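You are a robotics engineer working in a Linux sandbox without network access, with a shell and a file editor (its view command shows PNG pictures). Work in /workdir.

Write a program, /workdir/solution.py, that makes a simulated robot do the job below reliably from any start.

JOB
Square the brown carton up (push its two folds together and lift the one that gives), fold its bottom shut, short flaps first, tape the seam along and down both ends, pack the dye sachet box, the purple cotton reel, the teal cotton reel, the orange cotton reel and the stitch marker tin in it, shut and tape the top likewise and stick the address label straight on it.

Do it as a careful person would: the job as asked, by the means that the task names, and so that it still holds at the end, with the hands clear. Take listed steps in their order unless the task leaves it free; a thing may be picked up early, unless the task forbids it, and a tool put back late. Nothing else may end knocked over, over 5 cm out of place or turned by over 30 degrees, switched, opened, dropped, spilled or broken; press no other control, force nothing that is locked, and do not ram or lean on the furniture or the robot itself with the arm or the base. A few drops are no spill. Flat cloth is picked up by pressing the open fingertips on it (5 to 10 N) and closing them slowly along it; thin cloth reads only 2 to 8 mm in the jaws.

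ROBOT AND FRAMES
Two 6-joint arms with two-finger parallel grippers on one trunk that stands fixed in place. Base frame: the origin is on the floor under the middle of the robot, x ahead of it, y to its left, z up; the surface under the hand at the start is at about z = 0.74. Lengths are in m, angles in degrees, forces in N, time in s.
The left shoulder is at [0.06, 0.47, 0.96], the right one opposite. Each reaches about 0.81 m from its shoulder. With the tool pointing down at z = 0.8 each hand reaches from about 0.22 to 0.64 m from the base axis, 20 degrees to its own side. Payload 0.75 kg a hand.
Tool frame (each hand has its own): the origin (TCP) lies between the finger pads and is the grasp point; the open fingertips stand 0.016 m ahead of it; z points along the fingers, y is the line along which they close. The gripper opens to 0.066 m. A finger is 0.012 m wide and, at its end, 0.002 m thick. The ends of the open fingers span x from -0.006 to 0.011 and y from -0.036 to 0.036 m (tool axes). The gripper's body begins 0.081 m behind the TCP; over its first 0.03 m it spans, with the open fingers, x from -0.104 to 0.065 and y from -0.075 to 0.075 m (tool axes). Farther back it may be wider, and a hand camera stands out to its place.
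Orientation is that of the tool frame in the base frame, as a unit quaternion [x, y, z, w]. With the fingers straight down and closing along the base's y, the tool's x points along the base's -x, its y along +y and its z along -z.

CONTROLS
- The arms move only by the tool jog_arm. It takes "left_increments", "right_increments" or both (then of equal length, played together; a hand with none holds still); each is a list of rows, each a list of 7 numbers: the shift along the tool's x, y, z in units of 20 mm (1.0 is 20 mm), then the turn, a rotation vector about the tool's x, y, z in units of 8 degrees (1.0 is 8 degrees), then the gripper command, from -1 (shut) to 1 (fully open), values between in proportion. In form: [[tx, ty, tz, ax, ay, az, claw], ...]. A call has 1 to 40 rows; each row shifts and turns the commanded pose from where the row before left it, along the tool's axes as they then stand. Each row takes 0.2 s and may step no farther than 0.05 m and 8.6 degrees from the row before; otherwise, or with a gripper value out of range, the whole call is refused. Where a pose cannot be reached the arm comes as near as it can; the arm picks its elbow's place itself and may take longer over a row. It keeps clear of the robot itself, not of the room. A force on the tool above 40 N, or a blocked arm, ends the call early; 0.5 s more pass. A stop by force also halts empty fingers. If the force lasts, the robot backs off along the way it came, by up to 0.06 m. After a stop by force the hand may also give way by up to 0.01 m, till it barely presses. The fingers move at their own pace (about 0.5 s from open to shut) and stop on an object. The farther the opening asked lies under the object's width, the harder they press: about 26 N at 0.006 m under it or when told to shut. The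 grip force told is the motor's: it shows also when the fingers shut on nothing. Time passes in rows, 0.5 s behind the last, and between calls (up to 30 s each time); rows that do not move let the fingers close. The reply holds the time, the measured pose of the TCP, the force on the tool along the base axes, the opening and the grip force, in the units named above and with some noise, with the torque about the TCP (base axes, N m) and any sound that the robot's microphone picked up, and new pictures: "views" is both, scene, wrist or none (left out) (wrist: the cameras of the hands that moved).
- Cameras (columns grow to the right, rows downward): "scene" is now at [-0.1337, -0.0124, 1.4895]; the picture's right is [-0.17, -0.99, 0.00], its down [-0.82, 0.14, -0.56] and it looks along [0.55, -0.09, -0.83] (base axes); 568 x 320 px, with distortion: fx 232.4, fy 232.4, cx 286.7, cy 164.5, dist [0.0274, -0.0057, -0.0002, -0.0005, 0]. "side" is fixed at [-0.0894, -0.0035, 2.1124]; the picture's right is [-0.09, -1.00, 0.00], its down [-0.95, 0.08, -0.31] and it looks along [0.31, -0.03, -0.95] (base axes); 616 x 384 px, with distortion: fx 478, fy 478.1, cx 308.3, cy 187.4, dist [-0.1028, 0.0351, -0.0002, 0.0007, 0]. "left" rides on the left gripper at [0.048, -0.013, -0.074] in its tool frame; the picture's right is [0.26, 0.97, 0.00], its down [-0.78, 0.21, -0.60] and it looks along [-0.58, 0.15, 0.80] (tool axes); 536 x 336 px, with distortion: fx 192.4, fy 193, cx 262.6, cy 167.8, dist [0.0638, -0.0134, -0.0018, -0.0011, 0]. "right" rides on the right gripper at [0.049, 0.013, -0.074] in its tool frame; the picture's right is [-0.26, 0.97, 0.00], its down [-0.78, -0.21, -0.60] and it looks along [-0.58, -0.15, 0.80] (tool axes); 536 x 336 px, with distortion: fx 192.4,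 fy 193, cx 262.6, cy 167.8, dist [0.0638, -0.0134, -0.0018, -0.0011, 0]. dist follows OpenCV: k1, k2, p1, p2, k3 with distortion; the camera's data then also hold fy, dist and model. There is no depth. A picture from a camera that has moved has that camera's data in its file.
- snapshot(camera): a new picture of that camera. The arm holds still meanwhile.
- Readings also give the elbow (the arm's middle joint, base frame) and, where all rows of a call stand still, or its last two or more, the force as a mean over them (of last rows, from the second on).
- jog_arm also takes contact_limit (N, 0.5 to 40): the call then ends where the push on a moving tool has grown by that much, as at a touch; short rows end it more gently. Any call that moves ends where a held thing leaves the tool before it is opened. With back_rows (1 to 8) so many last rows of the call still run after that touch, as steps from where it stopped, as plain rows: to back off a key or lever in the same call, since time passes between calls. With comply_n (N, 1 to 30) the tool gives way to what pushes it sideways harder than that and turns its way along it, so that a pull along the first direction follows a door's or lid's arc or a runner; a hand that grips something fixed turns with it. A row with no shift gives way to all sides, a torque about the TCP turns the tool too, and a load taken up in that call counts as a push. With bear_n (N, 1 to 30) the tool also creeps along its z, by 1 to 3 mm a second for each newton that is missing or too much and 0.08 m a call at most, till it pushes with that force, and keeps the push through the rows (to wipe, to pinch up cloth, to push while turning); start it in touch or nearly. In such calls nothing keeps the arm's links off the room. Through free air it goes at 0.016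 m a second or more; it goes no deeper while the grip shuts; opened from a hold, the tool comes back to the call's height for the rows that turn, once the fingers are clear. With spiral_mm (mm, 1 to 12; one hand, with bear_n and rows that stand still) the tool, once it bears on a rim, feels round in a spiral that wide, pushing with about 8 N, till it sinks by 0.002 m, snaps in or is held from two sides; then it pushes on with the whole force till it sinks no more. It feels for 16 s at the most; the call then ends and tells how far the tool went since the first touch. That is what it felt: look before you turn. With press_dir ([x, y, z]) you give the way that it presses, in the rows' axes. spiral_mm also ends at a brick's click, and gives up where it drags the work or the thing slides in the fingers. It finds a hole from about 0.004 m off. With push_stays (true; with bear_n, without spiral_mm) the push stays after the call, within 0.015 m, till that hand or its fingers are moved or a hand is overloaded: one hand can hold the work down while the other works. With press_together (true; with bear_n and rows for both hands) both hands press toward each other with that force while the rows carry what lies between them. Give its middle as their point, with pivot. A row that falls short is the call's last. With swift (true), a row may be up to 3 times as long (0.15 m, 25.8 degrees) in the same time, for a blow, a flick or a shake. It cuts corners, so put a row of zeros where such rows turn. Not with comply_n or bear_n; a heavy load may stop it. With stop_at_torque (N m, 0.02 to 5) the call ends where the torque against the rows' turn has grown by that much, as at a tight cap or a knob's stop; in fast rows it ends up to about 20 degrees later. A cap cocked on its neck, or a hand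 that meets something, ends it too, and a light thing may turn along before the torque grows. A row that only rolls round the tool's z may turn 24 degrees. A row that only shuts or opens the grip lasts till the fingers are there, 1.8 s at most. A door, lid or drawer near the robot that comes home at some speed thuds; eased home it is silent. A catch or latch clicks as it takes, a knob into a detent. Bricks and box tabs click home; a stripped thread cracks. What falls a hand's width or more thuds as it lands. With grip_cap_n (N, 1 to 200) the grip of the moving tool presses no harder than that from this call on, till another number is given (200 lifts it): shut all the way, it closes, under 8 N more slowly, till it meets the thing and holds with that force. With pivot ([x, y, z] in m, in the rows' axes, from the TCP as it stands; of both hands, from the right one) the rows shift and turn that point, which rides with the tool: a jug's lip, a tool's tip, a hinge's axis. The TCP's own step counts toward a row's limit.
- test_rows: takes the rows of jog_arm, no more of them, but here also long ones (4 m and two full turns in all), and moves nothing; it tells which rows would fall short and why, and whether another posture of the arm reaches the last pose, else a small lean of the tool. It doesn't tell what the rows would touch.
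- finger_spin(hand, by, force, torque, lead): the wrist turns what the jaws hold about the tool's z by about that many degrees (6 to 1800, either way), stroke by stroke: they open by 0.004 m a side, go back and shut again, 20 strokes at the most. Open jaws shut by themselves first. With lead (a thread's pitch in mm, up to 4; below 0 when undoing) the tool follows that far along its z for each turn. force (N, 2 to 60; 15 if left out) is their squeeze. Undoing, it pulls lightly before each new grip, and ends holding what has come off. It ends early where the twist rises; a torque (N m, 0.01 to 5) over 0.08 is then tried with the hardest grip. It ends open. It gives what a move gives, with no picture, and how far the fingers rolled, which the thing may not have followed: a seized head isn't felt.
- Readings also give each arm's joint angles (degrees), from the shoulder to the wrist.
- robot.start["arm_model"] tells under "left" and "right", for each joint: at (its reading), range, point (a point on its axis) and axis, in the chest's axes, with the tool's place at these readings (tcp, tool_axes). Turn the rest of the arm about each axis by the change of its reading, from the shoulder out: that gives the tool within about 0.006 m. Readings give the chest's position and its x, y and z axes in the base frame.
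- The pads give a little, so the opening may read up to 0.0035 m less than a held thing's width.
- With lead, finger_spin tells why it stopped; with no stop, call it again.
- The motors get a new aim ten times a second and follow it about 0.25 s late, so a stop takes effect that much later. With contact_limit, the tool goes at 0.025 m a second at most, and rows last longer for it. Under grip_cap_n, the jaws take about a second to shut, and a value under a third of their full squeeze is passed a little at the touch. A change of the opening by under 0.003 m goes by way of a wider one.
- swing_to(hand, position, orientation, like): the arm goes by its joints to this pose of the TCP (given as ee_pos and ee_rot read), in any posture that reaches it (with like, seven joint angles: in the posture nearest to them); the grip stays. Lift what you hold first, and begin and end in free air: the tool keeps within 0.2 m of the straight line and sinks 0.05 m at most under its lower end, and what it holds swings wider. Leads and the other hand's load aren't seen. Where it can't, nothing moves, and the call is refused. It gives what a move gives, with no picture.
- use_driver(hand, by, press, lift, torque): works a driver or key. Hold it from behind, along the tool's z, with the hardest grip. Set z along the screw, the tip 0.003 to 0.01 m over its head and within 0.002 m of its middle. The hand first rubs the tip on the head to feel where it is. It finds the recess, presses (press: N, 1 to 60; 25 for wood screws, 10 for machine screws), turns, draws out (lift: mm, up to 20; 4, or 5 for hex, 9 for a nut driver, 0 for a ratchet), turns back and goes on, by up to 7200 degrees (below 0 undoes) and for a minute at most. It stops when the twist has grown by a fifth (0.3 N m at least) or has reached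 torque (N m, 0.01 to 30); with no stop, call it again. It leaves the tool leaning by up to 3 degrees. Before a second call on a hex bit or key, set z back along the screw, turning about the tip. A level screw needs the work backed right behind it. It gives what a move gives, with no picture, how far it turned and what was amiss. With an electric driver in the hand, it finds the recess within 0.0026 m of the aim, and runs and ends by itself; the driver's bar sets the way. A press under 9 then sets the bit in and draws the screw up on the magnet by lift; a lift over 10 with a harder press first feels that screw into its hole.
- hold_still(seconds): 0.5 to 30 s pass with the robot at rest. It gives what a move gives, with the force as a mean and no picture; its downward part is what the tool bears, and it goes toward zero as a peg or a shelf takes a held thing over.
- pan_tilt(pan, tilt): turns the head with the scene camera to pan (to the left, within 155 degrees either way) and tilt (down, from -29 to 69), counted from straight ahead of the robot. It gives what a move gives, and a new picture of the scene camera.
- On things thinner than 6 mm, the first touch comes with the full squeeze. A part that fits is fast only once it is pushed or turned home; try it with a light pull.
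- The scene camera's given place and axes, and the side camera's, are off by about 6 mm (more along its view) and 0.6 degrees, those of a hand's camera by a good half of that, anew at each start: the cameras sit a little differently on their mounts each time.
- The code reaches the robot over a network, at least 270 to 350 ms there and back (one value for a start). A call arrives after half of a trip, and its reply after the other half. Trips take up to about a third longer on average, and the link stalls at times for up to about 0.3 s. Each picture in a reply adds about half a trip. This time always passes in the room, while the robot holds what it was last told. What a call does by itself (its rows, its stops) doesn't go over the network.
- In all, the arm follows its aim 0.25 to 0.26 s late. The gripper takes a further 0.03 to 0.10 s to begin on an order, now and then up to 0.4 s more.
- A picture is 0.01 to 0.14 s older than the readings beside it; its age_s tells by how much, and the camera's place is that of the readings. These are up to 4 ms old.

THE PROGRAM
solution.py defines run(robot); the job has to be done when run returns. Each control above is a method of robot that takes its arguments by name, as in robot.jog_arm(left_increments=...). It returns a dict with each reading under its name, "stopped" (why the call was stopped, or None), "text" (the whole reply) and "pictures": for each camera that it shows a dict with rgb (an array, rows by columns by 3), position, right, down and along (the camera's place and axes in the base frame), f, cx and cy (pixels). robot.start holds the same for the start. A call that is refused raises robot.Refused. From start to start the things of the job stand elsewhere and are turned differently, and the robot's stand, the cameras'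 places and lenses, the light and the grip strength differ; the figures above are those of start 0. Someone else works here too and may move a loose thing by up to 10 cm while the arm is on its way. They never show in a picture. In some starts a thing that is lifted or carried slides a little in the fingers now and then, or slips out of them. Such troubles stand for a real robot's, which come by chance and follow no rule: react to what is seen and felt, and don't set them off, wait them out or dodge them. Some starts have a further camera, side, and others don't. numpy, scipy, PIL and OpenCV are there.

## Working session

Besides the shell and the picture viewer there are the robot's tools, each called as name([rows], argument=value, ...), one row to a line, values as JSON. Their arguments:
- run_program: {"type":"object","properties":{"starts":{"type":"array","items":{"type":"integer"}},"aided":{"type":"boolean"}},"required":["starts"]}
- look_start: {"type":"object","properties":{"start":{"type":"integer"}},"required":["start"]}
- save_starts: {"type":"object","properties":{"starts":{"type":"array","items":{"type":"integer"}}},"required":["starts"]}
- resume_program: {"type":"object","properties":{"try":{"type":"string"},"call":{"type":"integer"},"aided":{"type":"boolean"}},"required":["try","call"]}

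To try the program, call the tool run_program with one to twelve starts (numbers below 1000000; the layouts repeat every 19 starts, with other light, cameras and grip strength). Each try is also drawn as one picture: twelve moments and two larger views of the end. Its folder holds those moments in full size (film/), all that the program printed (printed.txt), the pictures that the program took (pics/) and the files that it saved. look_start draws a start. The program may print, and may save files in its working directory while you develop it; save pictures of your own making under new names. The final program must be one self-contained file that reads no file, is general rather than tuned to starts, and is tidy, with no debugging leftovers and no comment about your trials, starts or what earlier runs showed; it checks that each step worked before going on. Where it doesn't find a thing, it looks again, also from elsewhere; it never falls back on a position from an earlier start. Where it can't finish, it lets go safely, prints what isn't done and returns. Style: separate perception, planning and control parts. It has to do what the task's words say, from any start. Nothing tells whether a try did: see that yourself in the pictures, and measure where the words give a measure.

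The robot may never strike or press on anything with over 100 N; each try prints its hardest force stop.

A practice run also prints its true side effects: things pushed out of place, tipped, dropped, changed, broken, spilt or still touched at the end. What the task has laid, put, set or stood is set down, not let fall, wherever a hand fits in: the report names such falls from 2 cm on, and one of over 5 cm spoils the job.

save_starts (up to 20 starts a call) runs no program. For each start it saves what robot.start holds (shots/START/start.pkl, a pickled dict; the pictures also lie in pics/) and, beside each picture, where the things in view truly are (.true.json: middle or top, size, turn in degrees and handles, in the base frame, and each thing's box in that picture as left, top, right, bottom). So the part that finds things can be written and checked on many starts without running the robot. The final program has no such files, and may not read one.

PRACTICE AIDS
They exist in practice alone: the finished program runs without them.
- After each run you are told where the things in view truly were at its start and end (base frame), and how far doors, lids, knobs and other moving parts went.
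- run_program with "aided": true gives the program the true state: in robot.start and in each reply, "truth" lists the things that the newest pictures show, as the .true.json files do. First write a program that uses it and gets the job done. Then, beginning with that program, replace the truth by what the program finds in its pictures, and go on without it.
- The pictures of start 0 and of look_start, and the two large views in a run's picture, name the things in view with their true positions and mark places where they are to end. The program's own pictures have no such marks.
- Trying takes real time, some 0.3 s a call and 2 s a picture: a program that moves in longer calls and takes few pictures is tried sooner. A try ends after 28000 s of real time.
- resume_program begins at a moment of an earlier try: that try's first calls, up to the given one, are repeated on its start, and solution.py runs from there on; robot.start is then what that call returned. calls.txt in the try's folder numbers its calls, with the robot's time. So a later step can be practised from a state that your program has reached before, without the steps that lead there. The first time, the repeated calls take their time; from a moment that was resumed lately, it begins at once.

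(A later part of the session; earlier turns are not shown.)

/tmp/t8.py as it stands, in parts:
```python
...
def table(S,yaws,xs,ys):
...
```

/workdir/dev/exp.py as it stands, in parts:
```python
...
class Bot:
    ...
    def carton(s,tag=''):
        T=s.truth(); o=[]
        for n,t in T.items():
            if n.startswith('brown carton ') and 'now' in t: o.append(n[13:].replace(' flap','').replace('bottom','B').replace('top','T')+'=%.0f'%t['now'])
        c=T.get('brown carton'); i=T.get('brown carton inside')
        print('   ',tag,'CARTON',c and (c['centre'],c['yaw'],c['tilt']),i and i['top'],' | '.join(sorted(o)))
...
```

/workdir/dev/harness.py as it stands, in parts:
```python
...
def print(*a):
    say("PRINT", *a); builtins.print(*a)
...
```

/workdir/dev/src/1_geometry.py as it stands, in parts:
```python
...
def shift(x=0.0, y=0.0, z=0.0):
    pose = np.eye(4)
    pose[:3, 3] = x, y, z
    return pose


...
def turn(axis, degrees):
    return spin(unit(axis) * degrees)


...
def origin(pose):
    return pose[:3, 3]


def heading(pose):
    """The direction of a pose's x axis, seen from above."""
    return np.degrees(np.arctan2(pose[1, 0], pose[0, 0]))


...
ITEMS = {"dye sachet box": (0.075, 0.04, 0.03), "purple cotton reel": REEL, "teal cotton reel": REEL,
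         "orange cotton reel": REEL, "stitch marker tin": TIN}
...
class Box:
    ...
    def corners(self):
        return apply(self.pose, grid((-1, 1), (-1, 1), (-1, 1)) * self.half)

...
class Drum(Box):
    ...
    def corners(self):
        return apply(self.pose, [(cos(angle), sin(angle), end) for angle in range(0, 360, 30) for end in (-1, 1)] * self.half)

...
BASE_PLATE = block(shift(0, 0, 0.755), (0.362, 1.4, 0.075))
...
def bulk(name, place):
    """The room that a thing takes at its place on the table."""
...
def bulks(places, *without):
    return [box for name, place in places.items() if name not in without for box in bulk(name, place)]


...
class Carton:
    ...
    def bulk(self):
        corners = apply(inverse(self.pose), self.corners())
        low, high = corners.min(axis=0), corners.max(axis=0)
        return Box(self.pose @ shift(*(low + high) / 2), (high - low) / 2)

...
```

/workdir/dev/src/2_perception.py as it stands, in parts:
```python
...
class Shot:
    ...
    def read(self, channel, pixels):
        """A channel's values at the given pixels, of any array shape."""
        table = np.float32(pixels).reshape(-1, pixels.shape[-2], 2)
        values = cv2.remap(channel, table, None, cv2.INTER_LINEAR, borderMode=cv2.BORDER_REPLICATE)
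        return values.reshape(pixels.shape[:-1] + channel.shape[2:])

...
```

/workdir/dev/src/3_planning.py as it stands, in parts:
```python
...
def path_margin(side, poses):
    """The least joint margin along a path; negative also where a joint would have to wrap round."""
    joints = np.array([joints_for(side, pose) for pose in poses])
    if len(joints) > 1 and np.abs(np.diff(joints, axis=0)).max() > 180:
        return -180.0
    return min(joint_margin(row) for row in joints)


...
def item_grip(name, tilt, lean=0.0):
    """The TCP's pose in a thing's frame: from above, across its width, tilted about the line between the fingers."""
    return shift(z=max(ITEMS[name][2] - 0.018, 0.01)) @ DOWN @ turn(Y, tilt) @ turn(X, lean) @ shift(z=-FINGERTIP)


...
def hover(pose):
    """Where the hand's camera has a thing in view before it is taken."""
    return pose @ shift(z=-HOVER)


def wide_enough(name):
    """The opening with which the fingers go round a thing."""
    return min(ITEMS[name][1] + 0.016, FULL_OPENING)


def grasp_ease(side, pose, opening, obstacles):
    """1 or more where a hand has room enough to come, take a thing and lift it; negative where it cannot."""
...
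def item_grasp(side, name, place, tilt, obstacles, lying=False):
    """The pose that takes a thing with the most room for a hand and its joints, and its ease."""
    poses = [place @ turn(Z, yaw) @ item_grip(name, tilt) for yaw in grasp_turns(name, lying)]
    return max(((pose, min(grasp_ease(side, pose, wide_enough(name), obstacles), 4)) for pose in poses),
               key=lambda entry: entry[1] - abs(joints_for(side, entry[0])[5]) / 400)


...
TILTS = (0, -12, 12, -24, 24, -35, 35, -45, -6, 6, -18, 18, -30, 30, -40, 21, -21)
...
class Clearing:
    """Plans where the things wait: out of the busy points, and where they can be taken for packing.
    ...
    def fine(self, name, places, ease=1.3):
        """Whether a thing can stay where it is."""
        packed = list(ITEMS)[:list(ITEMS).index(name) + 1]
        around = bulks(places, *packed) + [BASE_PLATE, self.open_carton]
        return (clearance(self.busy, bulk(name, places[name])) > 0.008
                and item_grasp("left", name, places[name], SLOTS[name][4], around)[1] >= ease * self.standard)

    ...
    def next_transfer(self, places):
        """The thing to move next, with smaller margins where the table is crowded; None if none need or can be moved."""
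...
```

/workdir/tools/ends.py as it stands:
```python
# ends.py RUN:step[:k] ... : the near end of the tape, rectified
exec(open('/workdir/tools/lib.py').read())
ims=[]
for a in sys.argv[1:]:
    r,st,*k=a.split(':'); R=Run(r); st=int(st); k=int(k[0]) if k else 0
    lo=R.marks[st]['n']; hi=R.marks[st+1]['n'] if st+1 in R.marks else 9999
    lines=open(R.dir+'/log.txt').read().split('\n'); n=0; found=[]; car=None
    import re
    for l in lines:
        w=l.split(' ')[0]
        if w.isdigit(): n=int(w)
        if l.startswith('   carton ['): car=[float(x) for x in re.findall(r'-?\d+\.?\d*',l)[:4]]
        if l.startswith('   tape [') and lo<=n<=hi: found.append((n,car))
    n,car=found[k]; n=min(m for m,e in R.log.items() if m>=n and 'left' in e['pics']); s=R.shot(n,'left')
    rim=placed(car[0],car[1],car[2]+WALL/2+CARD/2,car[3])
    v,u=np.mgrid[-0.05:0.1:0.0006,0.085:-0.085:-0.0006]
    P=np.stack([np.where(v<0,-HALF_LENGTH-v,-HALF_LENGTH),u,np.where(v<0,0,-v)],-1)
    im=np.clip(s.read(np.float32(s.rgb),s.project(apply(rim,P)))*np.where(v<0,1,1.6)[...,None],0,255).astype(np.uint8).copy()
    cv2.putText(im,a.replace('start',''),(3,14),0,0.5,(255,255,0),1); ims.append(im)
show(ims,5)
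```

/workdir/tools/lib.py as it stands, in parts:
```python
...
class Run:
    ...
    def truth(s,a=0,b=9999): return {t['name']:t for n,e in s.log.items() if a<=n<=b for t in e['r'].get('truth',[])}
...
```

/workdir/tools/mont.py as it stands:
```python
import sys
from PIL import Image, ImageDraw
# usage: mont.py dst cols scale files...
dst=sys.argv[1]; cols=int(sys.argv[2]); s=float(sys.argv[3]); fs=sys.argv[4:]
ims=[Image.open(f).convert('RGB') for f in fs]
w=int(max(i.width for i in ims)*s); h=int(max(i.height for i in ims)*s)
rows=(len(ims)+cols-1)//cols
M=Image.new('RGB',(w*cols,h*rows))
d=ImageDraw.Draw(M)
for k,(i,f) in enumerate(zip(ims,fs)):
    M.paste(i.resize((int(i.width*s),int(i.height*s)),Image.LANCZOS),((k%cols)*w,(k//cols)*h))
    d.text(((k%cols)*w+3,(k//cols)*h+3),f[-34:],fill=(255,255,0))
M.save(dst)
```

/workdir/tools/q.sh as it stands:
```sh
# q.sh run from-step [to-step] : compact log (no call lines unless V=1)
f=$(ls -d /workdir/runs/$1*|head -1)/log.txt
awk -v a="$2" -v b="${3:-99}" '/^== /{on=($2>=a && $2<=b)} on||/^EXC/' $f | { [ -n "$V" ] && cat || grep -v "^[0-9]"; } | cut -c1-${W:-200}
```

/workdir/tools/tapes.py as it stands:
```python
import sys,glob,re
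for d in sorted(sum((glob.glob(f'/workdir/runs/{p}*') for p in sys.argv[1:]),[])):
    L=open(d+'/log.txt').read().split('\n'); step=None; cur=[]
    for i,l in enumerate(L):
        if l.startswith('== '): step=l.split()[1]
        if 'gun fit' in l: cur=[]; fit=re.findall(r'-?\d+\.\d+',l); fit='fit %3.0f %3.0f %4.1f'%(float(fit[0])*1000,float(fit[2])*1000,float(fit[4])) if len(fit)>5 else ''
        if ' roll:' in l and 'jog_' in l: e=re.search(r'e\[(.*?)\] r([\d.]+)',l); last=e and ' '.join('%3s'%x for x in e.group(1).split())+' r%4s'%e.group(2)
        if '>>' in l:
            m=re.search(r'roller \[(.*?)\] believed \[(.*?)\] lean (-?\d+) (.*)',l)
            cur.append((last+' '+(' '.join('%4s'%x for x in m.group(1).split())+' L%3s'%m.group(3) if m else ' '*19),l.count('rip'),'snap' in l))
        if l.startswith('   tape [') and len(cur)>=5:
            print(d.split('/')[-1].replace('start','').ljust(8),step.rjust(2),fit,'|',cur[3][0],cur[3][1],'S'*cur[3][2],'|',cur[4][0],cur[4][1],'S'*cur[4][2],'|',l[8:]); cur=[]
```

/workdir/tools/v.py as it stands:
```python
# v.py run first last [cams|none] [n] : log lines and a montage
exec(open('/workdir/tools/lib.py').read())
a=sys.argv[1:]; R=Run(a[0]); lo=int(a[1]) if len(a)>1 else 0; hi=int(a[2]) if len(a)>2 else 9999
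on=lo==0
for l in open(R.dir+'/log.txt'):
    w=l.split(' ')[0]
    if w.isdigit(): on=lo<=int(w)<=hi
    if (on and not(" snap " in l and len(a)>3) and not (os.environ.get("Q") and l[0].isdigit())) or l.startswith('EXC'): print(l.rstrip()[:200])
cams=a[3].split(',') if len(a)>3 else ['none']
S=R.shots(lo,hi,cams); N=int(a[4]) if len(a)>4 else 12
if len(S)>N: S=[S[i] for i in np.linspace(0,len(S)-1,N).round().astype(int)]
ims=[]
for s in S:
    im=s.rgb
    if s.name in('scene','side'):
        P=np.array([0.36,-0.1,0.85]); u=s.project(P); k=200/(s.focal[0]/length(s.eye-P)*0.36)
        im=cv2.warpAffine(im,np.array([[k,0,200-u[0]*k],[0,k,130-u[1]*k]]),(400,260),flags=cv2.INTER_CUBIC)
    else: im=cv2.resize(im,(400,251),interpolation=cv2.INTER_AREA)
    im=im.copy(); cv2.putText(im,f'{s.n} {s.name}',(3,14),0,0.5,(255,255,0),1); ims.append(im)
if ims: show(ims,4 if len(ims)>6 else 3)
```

```bash
cd /workdir; cat > /tmp/a.py <<'E'
exec(open('/workdir/tools/lib.py').read())
for s in (219,222):
    R=Run(f'108_start{s}'); J=R.job; P=J.places
    print({k:(origin(v)[:2].round(3).tolist(),round(heading(v))) for k,v in P.items()})
    T=R.truth(0,9999); print({k[:8]:(np.round(t['centre'],3).tolist(),t.get('yaw')) for k,t in T.items()})
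    busy=J.stations.busy(None); C=Clearing(busy,J.table,J.carton.bulk(),J.carton.bulk())
    n='dye sachet box'
    print(C.fine(n,P,0.8), [ (m,C.fine(m,P,0.8)) for m in ITEMS])
    around=bulks(P,n)+[BASE_PLATE,J.carton.bulk()]
    for yaw in (0,180):
        pose=P[n]@turn(Z,yaw)@item_grip(n,-16)
        print(yaw,path_margin('left',[hover(pose),pose,shift(z=.06)@pose]),[round(grasp_ease('left',pose,wide_enough(n),[o]),1) for o in around])
    print([(t,round(item_grasp('left',n,P[n],t,around)[1],1)) for t in TILTS])
    t=time.time(); x=C.next_transfer(P); print(x and (x.name,origin(x.spot),x.side,x.tilt,x.ease),time.time()-t)
    print(J.table.corners()[:, :2].min(0),J.table.corners()[:, :2].max(0))
    print([k for k in P if k!=n])
E
python3 /tmp/a.py; grep -n "def bulk" -A14 dev/src/1_geometry.py | head -70
```

```text
{'leaflet': ([0.59, -0.272], -1), 'address label': ([0.512, 0.078], 0), 'orange cotton reel': ([0.471, 0.211], 0), 'dye sachet box': ([0.39, 0.178], -5), 'purple cotton reel': ([0.55, 0.201], 0), 'teal cotton reel': ([0.596, 0.278], 0), 'stitch marker tin': ([0.444, 0.392], 0), 'tape gun': ([0.561, -0.453], 106)}
279:def bulk(name, place):
280-    """The room that a thing takes at its place on the table."""
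281-    if name == "leaflet":
282-        return [block(place @ turn(Y, 20) @ shift(0.1), (0.2, 0.42, 0.285))]
283-    if name == "label feeder":
284-        return [block(place @ shift(0.026), (0.118, 0.12, LABEL_HEIGHT - TABLE))]
285-    if name == "address label":
286-        return bulk("label feeder", place) + [block(place @ shift(z=LABEL_HEIGHT - TABLE - 0.01), (LABEL_LENGTH, LABEL_WIDTH, 0.01))]
287-    box = block(place, ITEMS.get(name, GUN_SIZE))
288-    return [Drum(box.pose, box.half) if box.half[0] == box.half[1] else box]
289-
290-
291:def bulks(places, *without):
292-    return [box for name, place in places.items() if name not in without for box in bulk(name, place)]
293-
294-
295-def gun_blocks(gun):
296-    """The tape gun's roll and handle, which have warm colours."""
297-    roll = [Box(gun @ shift(*GUN_HUB) @ turn(Z, angle), np.array([ROLL_RADIUS, 0.0147, 0.024])) for angle in range(0, 180, 30)]
298-    return roll + [Box(gun @ shift(*GUN_HANDLE), np.array([0.062, 0.0115, 0.016]))]
299-
300-
301-@dataclass(frozen=True)
302-class Carton:
303-    """The carton as a tube of four walls with a flap at both ends of each.
304-
305-    Its frame has x along the long walls and z through the tube. Skew is the angle between
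--
348:    def bulk(self):
349-        corners = apply(inverse(self.pose), self.corners())
350-        low, high = corners.min(axis=0), corners.max(axis=0)
351-        return Box(self.pose @ shift(*(low + high) / 2), (high - low) / 2)
352-
353-    def sides(self):
354-        """The walls and the upper flaps, thickened outwards: what is in the way of a hand that reaches in."""
355-        return [Box(panel.pose @ shift(y=-0.02), panel.half + 0.02 * Y) for index, panel in enumerate(self.panels()) if index % 3 < 2]
356-
357-    def resting(self):
358-        """Raised or lowered so that it touches the table."""
359-        return replace(self, pose=shift(z=TABLE - self.corners()[:, 2].min()) @ self.pose)
360-
361-    def place(self):
362-        """For the standing tube, the level frame on the table under its middle."""Traceback (most recent call last):
  File "/tmp/a.py", line 5, in <module>
    T=R.truth(0,9999); print({k[:8]:(np.round(t['centre'],3).tolist(),t.get('yaw')) for k,t in T.items()})
                                              ~^^^^^^^^^^
KeyError: 'centre'
```

```bash
cd /workdir; sed -i "s/for k,t in T.items()})/for k,t in T.items() if 'centre' in t})/" /tmp/a.py; python3 /tmp/a.py; grep -n "^== \|dye\|marker tin" runs/108_start219/log.txt | cut -c1-150 | head -30
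```

```text
{'leaflet': ([0.59, -0.272], -1), 'address label': ([0.512, 0.078], 0), 'orange cotton reel': ([0.471, 0.211], 0), 'dye sachet box': ([0.39, 0.178], -5), 'purple cotton reel': ([0.55, 0.201], 0), 'teal cotton reel': ([0.596, 0.278], 0), 'stitch marker tin': ([0.444, 0.392], 0), 'tape gun': ([0.561, -0.453], 106)}
{'brown ca': ([0.307, -0.117, 0.877], None), 'dye sach': ([0.383, 0.201, 0.755], 91.0), 'purple c': ([0.548, 0.203, 0.761], 40.0), 'teal cot': ([0.594, 0.282, 0.761], -134.0), 'orange c': ([0.474, 0.215, 0.761], 111.0), 'stitch m': ([0.519, 0.282, 0.753], 134.0), 'address ': ([0.512, 0.08, 0.815], -90.0), 'red tape': ([0.564, -0.445, 0.769], 102.0), 'label fe': ([0.538, 0.08, 0.777], -90.0), 'leaflet': ([0.696, -0.269, 0.873], -89.0)}
False [('dye sachet box', np.False_), ('purple cotton reel', np.True_), ('teal cotton reel', True), ('orange cotton reel', True), ('stitch marker tin', True)]
0 21.588175062753006 [np.float64(5.4), np.float64(5.4), np.float64(5.4), np.float64(5.4), np.float64(5.4), np.float64(5.4), np.float64(5.4), np.float64(5.4), np.float64(5.4), np.float64(-1.3)]
180 18.775290602310974 [np.float64(4.7), np.float64(2.3), np.float64(3.8), np.float64(3.5), np.float64(4.7), np.float64(4.7), np.float64(4.7), np.float64(4.7), np.float64(4.7), np.float64(-1.8)]
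[(0, np.float64(-1.7)), (-12, np.float64(-1.4)), (12, np.float64(-1.6)), (-24, np.float64(-1.1)), (24, np.float64(-1.2)), (-35, np.float64(-0.8)), (35, np.float64(-0.9)), (-45, np.float64(-0.6)), (-6, np.float64(-1.6)), (6, np.float64(-1.6)), (-18, np.float64(-1.3)), (18, np.float64(-1.3)), (-30, np.float64(-0.9)), (30, np.float64(-1.0)), (-40, np.float64(-0.7)), (21, np.float64(-1.2)), (-21, np.float64(-1.2))]
None 0.7368342876434326
[ 0.22 -0.86] [0.8  0.32]
['leaflet', 'address label', 'orange cotton reel', 'purple cotton reel', 'teal cotton reel', 'stitch marker tin', 'tape gun']
{'leaflet': ([0.541, -0.366], -2), 'address label': ([0.484, -0.026], 6), 'teal cotton reel': ([0.3, 0.232], 0), 'dye sachet box': ([0.4, 0.192], -2), 'purple cotton reel': ([0.471, 0.206], 0), 'orange cotton reel': ([0.486, 0.116], 0), 'stitch marker tin': ([0.562, 0.205], 0), 'tape gun': ([0.382, -0.692], 12)}
{'brown ca': ([0.305, -0.112, 0.877], None), 'dye sach': ([0.391, 0.208, 0.755], -90.0), 'purple c': ([0.469, 0.204, 0.761], 126.0), 'teal cot': ([0.295, 0.229, 0.761], -146.0), 'orange c': ([0.482, 0.113, 0.761], 88.0), 'stitch m': ([0.558, 0.203, 0.753], -19.0), 'address ': ([0.476, -0.028, 0.815], -83.0), 'red tape': ([0.379, -0.695, 0.769], 11.0), 'leaflet': ([0.629, -0.369, 0.873], -91.0), 'label fe': ([0.502, -0.025, 0.777], -83.0)}
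False [('dye sachet box', np.False_), ('purple cotton reel', True), ('teal cotton reel', True), ('orange cotton reel', np.True_), ('stitch marker tin', True)]
0 21.51416963388245 [np.float64(5.4), np.float64(5.4), np.float64(5.4), np.float64(5.4), np.float64(5.4), np.float64(5.4), np.float64(5.4), np.float64(5.4), np.float64(5.4), np.float64(-0.3)]
180 18.925187408595747 [np.float64(4.7), np.float64(4.7), np.float64(4.7), np.float64(4.7), np.float64(4.3), np.float64(4.7), np.float64(4.7), np.float64(4.7), np.float64(4.7), np.float64(-0.5)]
[(0, np.float64(-0.5)), (-12, np.float64(-0.3)), (12, np.float64(-0.4)), (-24, np.float64(-0.2)), (24, np.float64(-0.2)), (-35, np.float64(-0.1)), (35, np.float64(-0.1)), (-45, np.float64(-1.3)), (-6, np.float64(-0.4)), (6, np.float64(-0.6)), (-18, np.float64(-0.3)), (18, np.float64(-0.3)), (-30, np.float64(-0.1)), (30, np.float64(-0.1)), (-40, np.float64(-0.7)), (21, np.float64(-0.3)), (-21, np.float64(-0.2))]
None 0.7705299854278564
[ 0.23  -0.895] [0.8  0.28]
['leaflet', 'address label', 'teal cotton reel', 'purple cotton reel', 'orange cotton reel', 'stitch marker tin', 'tape gun']
1:== 0 look round (call 0)
9:    dye sachet box ([0.415, 0.144], 5) 0.79
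10:    stitch marker tin ([0.328, 0.013], 0) 0.75
12:== 1 square the carton and stand it on its top (call 43)
13:   pick dye sachet box -12 4 left
15:    dye sachet box ([0.418, 0.145], 5) 0.86
17:    dye sachet box ([0.416, 0.144], 2) 0.77
26:    dye sachet box ([0.387, 0.201], -90) 0.78
55:   pick stitch marker tin 0 4 left
57:    stitch marker tin ([0.329, 0.013], 0) 0.91
59:    stitch marker tin ([0.33, 0.013], 0) 0.81
68:    stitch marker tin ([0.522, 0.279], 0) 0.87
117:== 2 fold the bottom's short flaps (call 158)
128:== 3 fold the bottom's long flaps (call 171)
138:== 4 tape the bottom (call 183)
214:== 5 turn the carton upright (call 260)
229:    stitch marker tin None 0.10
230:== 6 open the top wide (call 274)
242:    dye sachet box ([0.39, 0.178], -5) 0.45
243:    stitch marker tin None 0.07
244:== 7 pack the dye sachet box (call 285)
245:   pick dye sachet box -16 -1.3 left
246:PRINT Trying again: the left hand cannot get at the dye sachet box.
255:    stitch marker tin ([0.444, 0.392], 0) 0.39
256:   pick dye sachet box -16 -1.3 left
257:PRINT Trying again: the left hand cannot get at the dye sachet box.
266:   pick dye sachet box -16 -1.3 left
267:PRINT Trying again: the left hand cannot get at the dye sachet box.
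276:   pick dye sachet box -16 -1.3 left
277:PRINT Trying again: the left hand cannot get at the dye sachet box.
```

```bash
cd /workdir; sed -n 1,540p dev/src/2_perception.py | grep -n "^def \|^class " ; awk '/^def find\(/,/^def find_inside/' dev/src/2_perception.py; awk '/^def likeness/,/^def find\(/' dev/src/2_perception.py | head -5
```

```text
11:def ramp(value, low, high):
16:class Shot:
123:class Chart:
142:def correlate(values, template):
147:class Patch:
168:def reel_pattern(hue):
175:def dye_box_pattern():
183:def tin_pattern():
219:def match(shots, pattern, centre, radius, yaws, cell, others, level):
247:def best_match(shots, name, centre, radius, others, level=0.0, upturned=False):
256:def find(shots, name, centre, radius, others=(), least=0.35, upturned=(False,)):
266:def find_inside(shots, name, carton, packed):
283:def table_top(shot):
293:def search_blocks(shots, channels, boxes, centre, radius, turns, cell):
312:def search_carton(shots, carton, radius, turns):
318:def toppled(shot, name, place):
330:def edge_points(boxes, spacing=0.008):
344:def place_points(boxes, index, local):
350:class Outline:
362:def trace_outline(shot, boxes, reach, sign):
392:def fit_outline(shots, build, spread, reaches, sign=1, noise=3.0):
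418:def covers(shots, carton):
436:def confirmed(shots, carton, misfits):
443:def nudged(carton, x, y, yaw):
449:def locate_carton(shots, guesses):
466:def taped_shares(shots, rim):
483:def locate_gun(shots, tcp, grip):
495:def locate_label(shots, frame, tilting):
510:class Calibration:
def find(shots, name, centre, radius, others=(), least=0.35, upturned=(False,)):
    """Where the named thing is within radius of centre, among the blocks of other things; None if it does not show.

    For the tape gun, upturned lists the ways in which it may lie.
    """
    pose, score = max((best_match(shots, name, centre, radius, others, upturned=way) for way in upturned), key=lambda entry: entry[1])
    find.score, find.pose = score, pose  #DEV
    return pose if score > least else None


def find_inside(shots, name, carton, packed):
```

```bash
cd /workdir; sed -n 235,243p runs/108_start219/log.txt | cut -c1-150; Q=1 python3 tools/v.py 108_start219 282 284 left,scene,right 3
```

```text
280 t665 bend_long_flaps:2464 jog_ | l [ 0.184 -0.003  0.969] e[-1  0  2] r0.5 o0.0000 | r [ 0.422 -0.012  0.967] e[ 0  1 -1] r0.2 o0.0000
281 t667 look_at:2243 jog_ | l [ 0.183 -0.004  0.971] e[-2 -1  4] r0.4 | r [ 0.422 -0.012  0.965] e[ 1  1 -2] r0.2
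      confirm in 0.997 around 0.05 236 0.97
   carton [ 0.306  -0.0065  0.792 ] -89.2 93.1 [-39.   1. -36.   0.]
    purple cotton reel None 0.16
    teal cotton reel None 0.25
    orange cotton reel None 0.07
    dye sachet box ([0.39, 0.178], -5) 0.45
    stitch marker tin None 0.07
EXC Unreachable the left hand cannot get at the dye sachet box @ pack:2359 pick:2288
```

View /workdir/view/a.png

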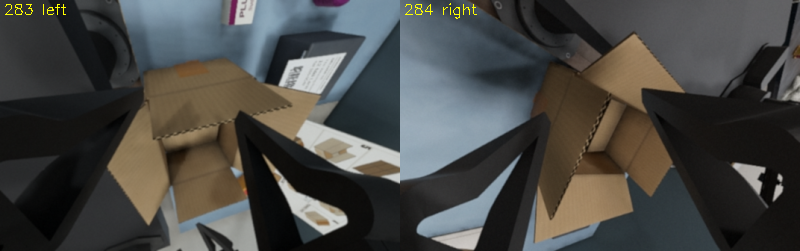

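```bash
cd /workdir; sed -n 219,255p dev/src/2_perception.py; grep -h -A6 "^   carton" runs/108_start*/log.txt | grep "^    [a-z].*(\[" | grep -v "^--" | sort | uniq | head -30
```

```text
def match(shots, pattern, centre, radius, yaws, cell, others, level):
    """The pose, level above the table, where a pattern fits the pictures best, and its best score in any one of them.

    What the pictures show of the other things does not count.
    """
    size = max(patch.size() for patch in pattern)
    charts = {patch.height: Chart((*centre[:2], patch.height + level), radius + size, cell) for patch in pattern}
    chart, stencil = Chart((*centre[:2], TABLE + level), radius + size, cell), Chart((0, 0, 0), size + cell, cell)
    allowed = length(chart.points - chart.centre) <= radius
    for box in others:
        allowed &= box.distance(chart.points + 0.014 * Z) > 0.012
    distances = [length(chart.points - shot.eye) for shot in shots]
    sharpness = [np.maximum(ramp((shot.eye[2] - TABLE) / far, 0.5, 0.65), ramp(far, 0.28, 0.22)) for shot, far in zip(shots, distances)]
    worth = {height: [sharp * (1 - plane.shadow(others, shot.eye)) for shot, sharp in zip(shots, sharpness)]
             for height, plane in charts.items()}
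    views = [[shot.at(sum(weight * shot.hues[hue] for hue, weight in patch.hues.items()), charts[patch.height].points) * share
              for shot, share in zip(shots, worth[patch.height])] for patch in pattern]
    best = (-np.inf, (0, 0), 0)
    for yaw in yaws:
        score = sum(correlate(np.float32(sum(seen)), patch.stencil(stencil, yaw)) for patch, seen in zip(pattern, views))
        index = np.unravel_index(np.argmax(np.where(allowed, score, -np.inf)), allowed.shape)
        best = max(best, (score[index], index, yaw), key=lambda entry: entry[0])
    _, index, yaw = best
    singly = sum(np.array([correlate(np.float32(view), patch.stencil(stencil, yaw))[index] for view in seen])
                 for patch, seen in zip(pattern, views))
    return placed(*chart.points[index], yaw), singly.max() * allowed[index]


def best_match(shots, name, centre, radius, others, level=0.0, upturned=False):
    """The place within radius of centre that looks most like the named thing, and its score."""
    pattern, yaws = UPTURNED_GUN if upturned else PATTERNS[name], TURNS.get(name, (0,))
    pose, _ = match(shots, pattern, centre, radius, yaws, 0.004, others, level)
    yaws = heading(pose) + np.linspace(-0.75, 0.75, 7) * (yaws[1] - yaws[0]) if name in TURNS else yaws
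    pose, score = match(shots, pattern, origin(pose), 0.008, yaws, 0.003 if name == "leaflet" else 0.001, others, level)
    return pose @ shift(z=GUN_SIZE[2]) @ turn(X, 180) if upturned else pose, score


    address label ([0.488, 0.077], -6) 0.81
    address label ([0.494, 0.083], -6) 0.80
    address label ([0.526, 0.203], 0) 0.84
    dye sachet box ([0.27, 0.241], 18) 0.86
    dye sachet box ([0.39, 0.178], -5) 0.45
    dye sachet box ([0.4, 0.192], -2) 0.36
    dye sachet box ([0.471, 0.392], 0) 0.88
    dye sachet box ([0.481, 0.33], -90) 0.82
    dye sachet box ([0.517, 0.266], 25) 0.43
    dye sachet box ([0.536, 0.223], 18) 0.41
    orange cotton reel ([0.344, 0.019], 0) 0.79
    orange cotton reel ([0.345, 0.019], 0) 0.84
    stitch marker tin ([0.423, 0.219], 0) 0.77
    stitch marker tin ([0.423, 0.22], 0) 0.80
    stitch marker tin ([0.444, 0.392], 0) 0.39
    tape gun ([0.287, -0.5], -172) 0.49
    tape gun ([0.29, -0.499], -171) 0.54
    tape gun ([0.318, -0.56], -36) 0.40
    tape gun ([0.318, -0.56], -36) 0.41
    tape gun ([0.319, -0.56], -36) 0.40
    tape gun ([0.32, -0.559], -36) 0.83
    tape gun ([0.32, -0.561], -36) 0.66
    tape gun ([0.32, -0.561], -36) 0.67
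    tape gun ([0.32, -0.561], -36) 0.68
    tape gun ([0.356, -0.554], 0) 0.40
    tape gun ([0.358, -0.555], 0) 0.51
    tape gun ([0.361, -0.39], 23) 0.43
    tape gun ([0.363, -0.388], 23) 0.41
    tape gun ([0.363, -0.555], -2) 0.39
    tape gun ([0.364, -0.391], 18) 0.39
```

```bash
cd /workdir; f=runs/108_start224/log.txt; grep -n "^== \|Trying\|   @\|Stopped\|tape gun\|slipped\|STOP\|EXC" $f | cut -c1-170 | sed -n 1,70p | grep -v "EXC"
```

```text
1:== 0 look round (call 0)
5:    tape gun ([0.464, -0.457], 10) 0.89
12:== 1 square the carton and stand it on its top (call 43)
75:== 2 fold the bottom's short flaps (call 114)
87:== 3 fold the bottom's long flaps (call 128)
97:== 4 tape the bottom (call 140)
98:    tape gun ([0.462, -0.456], 10) 0.83
100:    tape gun ([0.463, -0.458], 9) 0.70
140:    tape gun ([0.469, -0.455], 9) 0.86
152:== 5 turn the carton upright (call 195)
166:== 6 open the top wide (call 209)
177:== 7 pack the dye sachet box (call 221)
194:== 8 pack the purple cotton reel (call 239)
211:== 9 pack the teal cotton reel (call 257)
227:== 10 pack the orange cotton reel (call 274)
243:== 11 pack the stitch marker tin (call 291)
263:== 12 fold the top's short flaps (call 313)
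273:PRINT Trying again: stopped in row 5 (left hand): the held thing left the tool.
274:   @ <lambda>:2068 fold_short_flaps:2449 move:1930
293:== 13 fold the top's long flaps (call 346)
302:== 14 tape the top (call 357)
303:    tape gun ([0.469, -0.455], 9) 0.84
305:    tape gun ([0.47, -0.457], 8) 0.71
318:PRINT Trying again: stopped in row 11 (right hand): the held thing left the tool.
319:   @ tape:2541 lay_tape:2547 take_gun:2494
320:PRINT The tape gun has slipped from the fingers.
324:    tape gun ([0.287, -0.5], -172) 0.49
325:    tape gun ([0.29, -0.499], -171) 0.54
344:PRINT Trying again: stopped in row 3 (right hand): the force on the tool passed its limit at 56 N (the readings are from after the stop).
345:   @ return_gun:2527 turn_gun_over:2517 put_back:2278
346:PRINT The tape gun has slipped from the fingers.
351:    tape gun ([0.383, -0.54], -144) 0.41
352:    tape gun ([0.32, -0.559], -36) 0.83
353:PRINT Trying again: the tape gun is not where it was.
354:   @ return_gun:2529 take_gun:2484 sight:2215
358:    tape gun ([0.32, -0.561], -36) 0.68
360:    tape gun ([0.318, -0.56], -36) 0.41
365:PRINT Trying again: a pose was out of reach.
366:   @ return_gun:2529 take_gun:2489 move:1930
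372:    tape gun ([0.32, -0.561], -36) 0.67
374:    tape gun ([0.318, -0.56], -36) 0.40
379:PRINT Trying again: a pose was out of reach.
380:   @ tape:2541 lay_tape:2547 take_gun:2489
386:    tape gun ([0.32, -0.561], -36) 0.66
388:    tape gun ([0.319, -0.56], -36) 0.40
```

```bash
cd /workdir; V=1 W=170 tools/q.sh 108_start219 4 4 | grep -v "lane\|confirm in\|TEXT heard\|before in\|None 0\|TRUE\|snap" | sed -n '1,8p;30,46p'; ls runs/108_start219 runs/108_start219/film
```

```text
== 4 tape the bottom (call 183)
    tape gun ([0.411, -0.608], 10) 0.76
186 t420 take_gun:2485 jog_ | r [ 0.359 -0.636  0.814] e[-1 -1  3] r0.6
    tape gun ([0.413, -0.609], 9) 0.72
188 t424 take_gun:2489 jog_ | r [ 0.358 -0.634  0.778] e[-2  1  2] r0.4
189 t425 take_gun:2490 jog_ | r [ 0.36  -0.636  0.776] e[ 0 -1  0] r0.5
190 t427 take_gun:2491 jog_ | r [ 0.36  -0.635  0.754] e[0 0 0] r0.1
191 t428 take_gun:2491 jog_ | r [ 0.36  -0.635  0.754] e[0 0 0] r0.2
217 t503 roll:2535 jog_ | r [0.197 0.043 1.055] e[13 -3 10] r2.8 F[-8 18  0] T0.78 o0.0243
219 t507 roll:2535 jog_ | r [0.175 0.057 1.151] e[ 1 -1  3] r0.7 o0.0231
   >> roller [-166    4   38] believed [-149    0   53] lean 28 []
222 t514 lay_tape:2568 jog_ | l [0.414 0.001 0.987] e[1 2 4] r0.6
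223 t519 travel:2097 jog_ | r [ 0.432 -0.51   1.019] e[ 70 125  88] r87.3 o0.0000
    TEXT stopped in row 21 (right hand): the held thing left the tool; the commanded pose is now the measured one
PRINT Trying again: stopped in row 21 (right hand): the held thing left the tool.
   @ tape:2541 lay_tape:2569 put_back:2278
PRINT The tape gun has slipped from the fingers.
228 t531 look_at:2243 jog_ | l [0.299 0.58  1.059] e[-1  0 -1] r0.3 | r [ 0.3   -0.581  1.061] e[ 0 -1  1] r0.2
   carton [ 0.3611 -0.0903  0.8665] -36.9 86.2 [90. 90. 90. 90.]
    tape gun ([0.561, -0.453], 106) 0.43
PRINT Trying again: the right hand cannot grasp the tape gun.
   @ return_gun:2529 take_gun:2482 gun_grasp:1415
237 t552 look_at:2243 jog_ | l [0.299 0.582 1.061] e[-1  2  1] r0.3 | r [ 0.299 -0.58   1.06 ] e[-1  0  0] r0.1
   carton [ 0.3612 -0.0903  0.8665] -36.9 86.0 [90. 90. 90. 90.]
PRINT Trying again: the right hand cannot grasp the tape gun.
runs/108_start219:
calls.txt
film
film.png
log.pkl
log.txt
pics
printed.txt
solution.py

runs/108_start219/film:
00_0s.png
01_47s.png
02_108s.png
03_153s.png
04_234s.png
05_313s.png
06_427s.png
07_537s.png
08_600s.png
09_641s.png
10_718s.png
11_794s.png
```

```bash
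cd /workdir; sed -n '306,345p;356,366p' runs/108_start224/log.txt | grep -v "confirm\|before" | cut -c1-210; python3 tools/mont.py view/a.png 3 0.8 runs/108_start219/film/08_600s.png runs/108_start224/film/10*.png runs/108_start224/film/11*.png
```

```text
362 t841 take_gun:2489 jog_ | r [ 0.418 -0.48   0.775] e[ 1  1 -1] r0.3
363 t842 take_gun:2491 jog_ | r [ 0.417 -0.481  0.752] e[ 0  0 -2] r0.2
364 t843 take_gun:2491 jog_ | r [ 0.418 -0.481  0.753] e[ 0  0 -1] r0.2
365 t844 take_gun:2491 jog_ | r [ 0.418 -0.481  0.754] e[0 0 0] r0.2
366 t846 take_gun:2491 jog_ | r [ 0.418 -0.481  0.756] e[ 1 -1  2] r0.4
      touch r -1.8
367 t847 take_gun:2492 jog_ | r [ 0.419 -0.482  0.763] e[ 2 -1  2] r0.3
368 t849 take:2256 jog_ | r [ 0.418 -0.482  0.762] e[ 1 -1  1] r0.1 o0.0219
369 t852 take:2262 jog_ | r [ 0.423 -0.483  0.85 ] e[  6  -2 -81] r1.2 o0.0000
    TEXT stopped in row 11 (right hand): the held thing left the tool; the commanded pose is now the measured one
370 t853 take:2262 swin | l [0.316 0.048 0.941] e[0 0 1] r0.0
371 t854 take:2262 swin | r [ 0.424 -0.482  0.849] e[0 1 0] r0.6 o0.0000
PRINT Trying again: stopped in row 11 (right hand): the held thing left the tool.
   @ tape:2541 lay_tape:2547 take_gun:2494
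PRINT The tape gun has slipped from the fingers.
374 t866 look_at:2243 jog_ | l [0.299 0.579 1.06 ] e[-1 -1  0] r0.3 | r [ 0.3   -0.582  1.062] e[ 0 -2  2] r0.4
   carton [ 0.3615 -0.0955  0.792 ] -33.1 92.1 [47. 98. 47. 98.]
    tape gun ([0.287, -0.5], -172) 0.49
    tape gun ([0.29, -0.499], -171) 0.54
      turning ease 1 1
385 t890 approach:2102 jog_ | r [ 0.424 -0.494  0.859] e[1 1 0] r0.3
386 t892 approach:2103 jog_ | r [ 0.424 -0.494  0.784] e[1 1 0] r0.2
387 t894 turn_gun_over:2508 jog_ | r [ 0.423 -0.493  0.756] e[0 2 0] r0.2
388 t895 turn_gun_over:2508 jog_ | r [ 0.423 -0.494  0.756] e[0 2 0] r0.3
389 t896 turn_gun_over:2508 jog_ | r [ 0.423 -0.494  0.757] e[0 2 1] r0.2
390 t897 turn_gun_over:2508 jog_ | r [ 0.423 -0.494  0.759] e[0 2 3] r0.5
      touch r -0.6
391 t898 turn_gun_over:2509 jog_ | r [ 0.423 -0.494  0.76 ] e[0 1 1] r0.4
392 t900 turn_gun_over:2510 jog_ | r [ 0.423 -0.494  0.761] e[0 1 2] r0.4 o0.0219
393 t909 turn_gun_over:2514 jog_ | r [ 0.365 -0.504  0.967] e[ 92  15 -93] r0.7 o0.0216
394 t915 turn_gun_over:2514 jog_ | r [ 0.273 -0.519  1.057] e[ 0  0 -3] r0.7 o0.0216
396 t927 set_down:2268 jog_ | r [ 0.305 -0.486  0.918] e[ 60   9 125] r0.1 o0.0216
397 t931 set_down:2268 jog_ | r [ 0.259 -0.496  0.8  ] e[14  0  7] r2.5 o0.0186
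398 t932 set_down:2270 jog_ | r [ 0.256 -0.495  0.791] e[11  1 10] r2.0 o0.0161
    TEXT stopped in row 3 (right hand): the force on the tool passed its limit at 56 N (the readings are from after the stop); the commanded pose is now the measured one
399 t933 set_down:2270 swin | l [0.299 0.58  1.063] e[0 0 0] r0.0
400 t934 set_down:2270 swin | r [ 0.256 -0.495  0.791] e[0 0 0] r0.1 o0.0161
PRINT Trying again: stopped in row 3 (right hand): the force on the tool passed its limit at 56 N (the readings are from after the stop).
   @ return_gun:2527 turn_gun_over:2517 put_back:2278
   carton [ 0.3615 -0.0955  0.792 ] -33.2 92.2 [47. 98. 47. 98.]
    tape gun ([0.32, -0.561], -36) 0.68
421 t979 take_gun:2485 jog_ | r [ 0.266 -0.543  0.812] e[1 0 1] r0.4
    tape gun ([0.318, -0.56], -36) 0.41
423 t982 take_gun:2489 jog_ | r [ 0.267 -0.542  0.791] e[ 1  0 15] r0.5
    TEXT right hand out of reach, approached as far as the arm can: row 3 (row 3: the arm would meet the robot's body; short by 0.012 m and 0.0 degrees)
424 t984 take_gun:2489 swin | l [0.315 0.044 0.945] e[0 0 2] r0.1
425 t985 take_gun:2489 swin | r [ 0.265 -0.542  0.791] e[-1  0  0] r0.4
PRINT Trying again: a pose was out of reach.
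   @ return_gun:2529 take_gun:2489 move:1930
```

View /workdir/view/a.png

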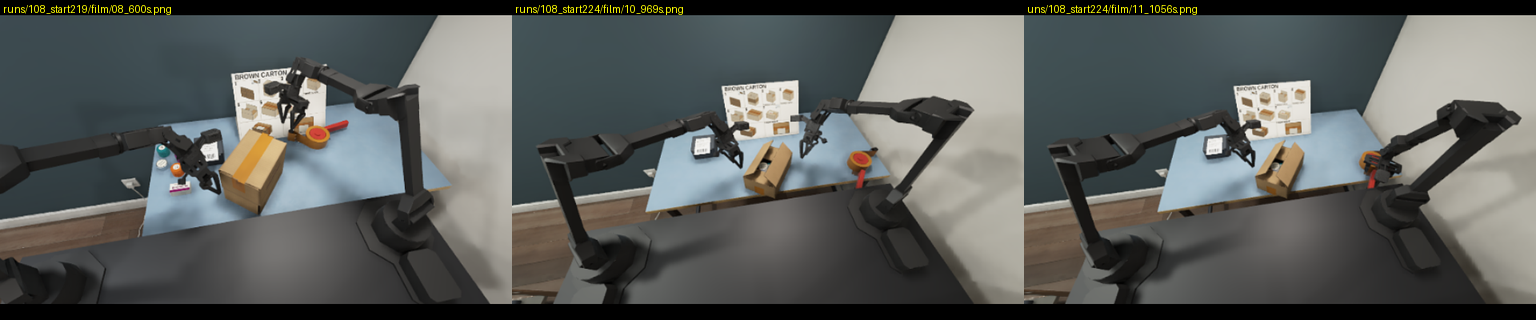

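```bash
cd /workdir; grep -n "stations" runs/108_start214/log.txt | cut -c1-200; V=1 W=230 tools/q.sh 108_start214 5 5 | grep -v "lane\|confirm in\|TEXT heard\|before \|None 0\|TRUE\|snap" | head -30;  grep -n "^   carton" runs/108_start214/log.txt | tail -8
```

```text
11:   stations (array([ 0.2771, -0.2624]), -83) (array([ 0.325, -0.21 ]), -90) (array([ 0.3 , -0.01]), -90) (array([ 0.33 , -0.095]), -42) (array([ 0.345, -0.065]), -42)
== 5 turn the carton upright (call 242)
244 t582 approach:2102 jog_ | l [0.226 0.012 0.911] e[-2  2 -5] r0.5 o0.0355 | r [ 0.441 -0.198  0.913] e[ 1  2 -3] r0.3 o0.0359
245 t584 approach:2103 jog_ | l [0.233 0.008 0.861] e[ 1  3 -5] r0.4 o0.0355 | r [ 0.436 -0.193  0.865] e[ 1  2 -2] r0.5 o0.0359
246 t585 approach:2104 jog_ | l [0.234 0.003 0.87 ] e[ 1 -2  4] r0.6 o0.0355 | r [ 0.435 -0.194  0.87 ] e[0 1 4] r0.5 o0.0359
247 t586 approach:2104 jog_ | l [0.234 0.005 0.866] e[ 1  1 -1] r0.1 o0.0355 | r [ 0.436 -0.196  0.863] e[ 1 -1 -3] r0.2 o0.0359
248 t588 approach:2104 jog_ | r [ 0.435 -0.195  0.868] e[0 0 2] r0.6 o0.0359
250 t592 turn_over:2413 jog_ | l [ 0.239 -0.006  0.886] e[-3 -2  0] r1.2 F[-8  5 -7] T0.16 o0.0357 | r [ 0.425 -0.186  0.889] e[-1  0  2] r0.8 F[10 -6 -5] T0.48 o0.0363
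251 t595 turn_over:2418 jog_ | l [0.27  0.047 0.979] e[-70 -72  -1] r171.7 F[-2 -1 -4] T0.30 o0.0355 | r [ 0.395 -0.179  0.976] e[ 55 -40  -4] r171.1 F[17 -6 -2] T0.36 o0.0363
    TEXT left hand out of reach, approached as far as the arm can: row 11 (row 11: the arm can't take that pose from this posture; short by 0.007 m and 2.0 degrees)
252 t596 turn_over:2418 swin | l [0.268 0.048 0.977] e[-2  1 -2] r0.6 o0.0355
253 t597 turn_over:2418 swin | r [ 0.394 -0.178  0.977] e[-1  0  1] r0.2 o0.0359
PRINT Trying again: a pose was out of reach.
   @ turn_upright:2437 turn_over:2418 move:1930
256 t608 look_at:2243 jog_ | l [0.302 0.58  1.062] e[2 0 2] r0.3 | r [ 0.299 -0.583  1.061] e[-1 -3  1] r0.4
   carton [ 0.3305 -0.0661  0.792 ] -78.5 90.0 [ 2.  1.  3. -0.]
EXC Failure the long flaps did not stay open @ spread_long_flaps:2474
217:   carton [ 0.3305 -0.0661  0.792 ] -78.5 90.0 [ 2.  1.  3. -0.]
232:   carton [ 0.3297 -0.0675  0.792 ] -80.5 87.9 [ 4.  3.  3. -2.]
247:   carton [ 0.3271 -0.0697  0.792 ] -83.0 88.4 [ 4.  4.  4. -3.]
264:   carton [ 0.3267 -0.0741  0.792 ] -83.0 88.4 [ 3.  6.  4. -4.]
282:   carton [ 0.3266 -0.0743  0.792 ] -84.2 88.3 [ 2.  8.  5. -4.]
295:   carton [ 0.3249 -0.0794  0.792 ] -84.1 84.1 [ 3. 10.  6. -4.]
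305:   carton [ 0.3259 -0.0748  0.792 ] -84.3 88.3 [ 2. 11.  6. -4.]
318:   carton [ 0.3229 -0.0799  0.792 ] -83.7 83.9 [ 3. 30.  7. -4.]
```

```bash
cd /workdir; python3 tools/tapes.py 108 | cut -c1-200 | head -50
```

```text
108_209   4 fit  -2  -3 -0.1 |  11   0   0 r 0.8 -125    8  -62 L 51 1  |  12  -3   7 r 2.2 -129    4  -54 L 31 0 S | [1. 1. 1.]
108_209  14 fit  -6  -1 -1.5 |  12  -3  -2 r 1.1 -124    4  -58 L 52 2 S |  10  -3   4 r 2.1 -126    6  -52 L 32 1 S | [1. 1. 1.]
108_210   4 fit  -1  -6  2.5 |  10  -2   3 r 1.2 -135   -2  -61 L 53 1  |   9  -3   7 r 2.5 -137   -3  -54 L 33 0 S | [1. 1. 1.]
108_210  14 fit  -2  -3 11.1 |   7  -3   1 r 1.0 -131   -5  -58 L 54 2 S |   6  -2   8 r 3.2 -135   -2  -53 L 34 1 S | [1. 1. 1.]
108_211   4 fit  -2 131  0.0 |  13  -3   1 r 1.5 -125   -8  -66 L 50 1  |  11  -2  10 r 2.6 -129   -4  -54 L 31 0  | [1.   1.   0.97]
108_211  14 fit  -8  -3  1.3 |  15  -4   2 r 1.6 -123   -4  -60 L 51 0  |  12  -3   9 r 2.3 -129   -1  -51 L 32 1 S | [0.07 1.   1.  ]
108_211  14 fit  -6  71  0.1 |  16  -5   2 r 1.6 -120   -8  -61 L 51 2 S |  12  -4   8 r 2.7 -126   -6  -52 L 33 0 S | [1. 1. 1.]
108_213   4 fit  -5  -3 -3.1 |   8  -3   2 r 1.0 -130   -2  -50 L 53 1  |  15  -5   5 r 2.0 -128    1  -49 L 31 0 S | [1. 1. 1.]
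108_213  14 fit  -6  -2 -3.2 |   8  -3   3 r 1.3 -124   -6  -48 L 54 2 S |   9  -5   3 r 1.4 -126   -6  -51 L 33 0 S | [1. 1. 1.]
108_214   4 fit  -1  -1 -2.8 |   9   1  -2 r 1.1 -135    3  -55 L 55 1  |  10  -1   4 r 1.9 -138    3  -53 L 33 0 S | [1. 1. 1.]
108_216   4 fit  -2  -1 -1.3 |   8   1   0 r 0.5 -128    9  -58 L 54 1  |  16  -1   8 r 2.1 -128    0  -52 L 33 0 S | [1. 1. 1.]
108_216  14 fit  -2  -1 -1.1 |  10   0   2 r 1.0 -127    4  -57 L 53 2 S |  11   0   7 r 2.1 -128    5  -52 L 34 1 S | [1. 1. 1.]
108_219   4 fit  -3  -1 -0.9 |  12  -2   4 r 1.3 -127    6  -60 L 52 1  |  13  -3  10 r 2.8 -129   -2  -52 L 32 0 S | [1. 1. 1.]
108_220   4 fit  -2   0 -1.1 |   6   0   1 r 0.6 -130    5  -56 L 54 1  |  14  -3   9 r 2.1 -129   -2  -52 L 33 0 S | [1. 1. 1.]
108_220  14 fit  -1   0 -1.2 |   8  -1   1 r 0.6 -127    1  -55 L 55 2 S |   9  -2   5 r 2.7 -127    0  -53 L 34 1 S | [1. 1. 1.]
108_221   4 fit  -2  -3  1.8 |  17  -2   2 r 1.6 -132   -2  -65 L 51 0  |  12  -2   9 r 3.3 -135   -2  -54 L 33 0  | [0.57 1.   1.  ]
108_221   4 fit  -3  -3  1.9 |  18  -2   3 r 2.0 -131   -7  -62 L 52 0  |  13  -2   8 r 3.4 -132   -5  -53 L 34 0 S | [0.57 1.   1.  ]
108_221   4 fit  -3  -3 -1.8 |  13  -1   0 r 1.2 -129   11  -66 L 52 1  |  11  -2   9 r 3.1 -133    6  -57 L 33 0  | [1. 1. 1.]
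108_221  14 fit  -4  -7  4.7 |  19   2   9 r 1.8 -127    2  -50 L 54 2 S |  15   0   5 r 3.1 -131    1  -53 L 34 0 S | [1. 1. 1.]
108_222   4 fit  -2  -2 -1.6 |  10  -4   4 r 0.7 -130    0  -54 L 53 1  |  16  -4   8 r 1.7 -132    0  -50 L 31 0 S | [1. 1. 1.]
108_224   4 fit  -2   1 -1.8 |  12   0  -1 r 1.4 -126   11  -63 L 51 1  |  12  -1   7 r 3.1 -129    6  -55 L 32 0  | [1. 1. 1.]
108_225   4 fit  -8  -0 -1.0 |  13  -1   3 r 1.5 -129   11  -59 L 53 0  |  16  -4   9 r 3.3 -130    4  -54 L 33 0 S | [0.17 1.   1.  ]
108_225   4 fit  -4   0 -1.7 |  12  -1   2 r 1.4 -127   12  -62 L 53 0  |  13  -3   8 r 3.6 -129   -3  -57 L 34 0 S | [0.17 1.   1.  ]
108_225   4 fit  -6  -1 -3.8 |  11  -1   3 r 1.3 -126   14  -63 L 53 0  |  12  -2   9 r 2.9 -132    5  -59 L 33 0 S | [0.2 1.  1. ]
108_225   4 fit  -7   0 -1.2 |  14  -2  -1 r 1.7 -124    5  -59 L 55 0  |  18  -4   6 r 3.1 -127   -2  -55 L 34 0 S | [0.17 1.   1.  ]
108_225   4 fit  -6  -0 -0.8 |  13  -1   2 r 2.0 -126    2  -59 L 54 0  |  17  -4   7 r 3.6 -127   -4  -54 L 34 0 S | [0.17 1.   1.  ]
108_225   4 fit  -8   1 -2.6 |  12  -1   2 r 2.0 -127    6  -54 L 55 0  |  18  -3   6 r 3.2 -127    4  -54 L 34 0 S | [0.23 1.   1.  ]
```

```bash
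cd /workdir; cat tools/w.sh; tools/w.sh 108_start225 | head -24 | cut -c1-200; echo; tools/w.sh 108_start220 | head -16 | cut -c1-200;  python3 tools/ends.py 108_start225:4 108_start221:4
```

```text
#!/bin/bash
grep -h "roller\|  tape \[\|EXC\|PRINT\|gun fit" runs/$1*/log.txt | sed 's/believed \[[^]]*\]//' | cut -c1-120
   >> roller [147   9 -41]  lean -1 []
      gun fit [-0.008  -0.0003 -0.0001  0.0722 -0.9693  0.0474] [89, 40] 0.8372093023255814
   >> roller [128   5  -7]  lean 1 ['rip', 'rip']
   >> roller [ 4  1 15]  lean 17 ['rip', 'rip', 'rip', 'rip']
   >> roller [-147   -4    4]  lean 26 ['rip', 'rip', 'rip']
   >> roller [-129   11  -59]  lean 53 []
   >> roller [-130    4  -54]  lean 33 ['snap']
   >> roller [-180   -7   27]  lean 27 []
   tape [0.17 1.   1.  ]
PRINT Trying again: the tape does not run along the seam and down both ends.
   tape [0.13 1.   1.  ]
   >> roller [146   3 -44]  lean -1 []
      gun fit [-0.0045  0.0001  0.0005  0.0545 -1.7039  0.0871] [61, 38] 0.8383838383838383
   >> roller [129   4 -10]  lean 1 ['rip', 'rip']
   >> roller [20  1 15]  lean 21 ['rip', 'rip', 'rip']
   >> roller [-145   -2   -1]  lean 26 ['rip', 'rip', 'rip', 'rip']
   >> roller [-127   12  -62]  lean 53 []
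   >> roller [-129   -3  -57]  lean 34 ['snap']
   >> roller [-175  -11   28]  lean 27 []
   tape [0.17 1.   1.  ]
PRINT Trying again: the tape does not run along the seam and down both ends.
   tape [0.1 1.  1. ]
   >> roller [142  13 -45]  lean -1 []
      gun fit [-0.0062  0.0001 -0.0007  0.0727 -3.7925  0.0968] [191, 39] 0.9217391304347826

   >> roller [144  -1 -40]  lean -2 []
      gun fit [-0.0017  0.0003  0.0002  0.0794 -1.1108  0.0687] [58, 33] 0.9120879120879121
   >> roller [128   1  -9]  lean -0 ['rip', 'rip']
   >> roller [ 7  0 15]  lean 17 ['rip', 'rip', 'rip']
   >> roller [-138   -6    5]  lean 27 ['rip', 'rip', 'rip']
   >> roller [-130    5  -56]  lean 54 ['rip']
   >> roller [-129   -2  -52]  lean 33 ['snap']
   >> roller [-154  -10   30]  lean 29 []
   tape [1. 1. 1.]
PRINT Trying again: the dye sachet box is not where it was.
   >> roller [145   1 -39]  lean -2 []
      gun fit [-0.0008 -0.0001  0.0003  0.0073 -1.2056 -0.0292] [57, 20] 0.8701298701298701
   >> roller [127  -2  -7]  lean -1 ['rip', 'snap', 'rip', 'snap', 'rip', 'rip']
   >> roller [ 9  1 15]  lean 17 ['rip', 'rip', 'rip', 'rip']
   >> roller [-139   -7    4]  lean 26 ['rip', 'rip', 'rip']
   >> roller [-127    1  -55]  lean 55 ['rip', 'snap', 'rip']
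```

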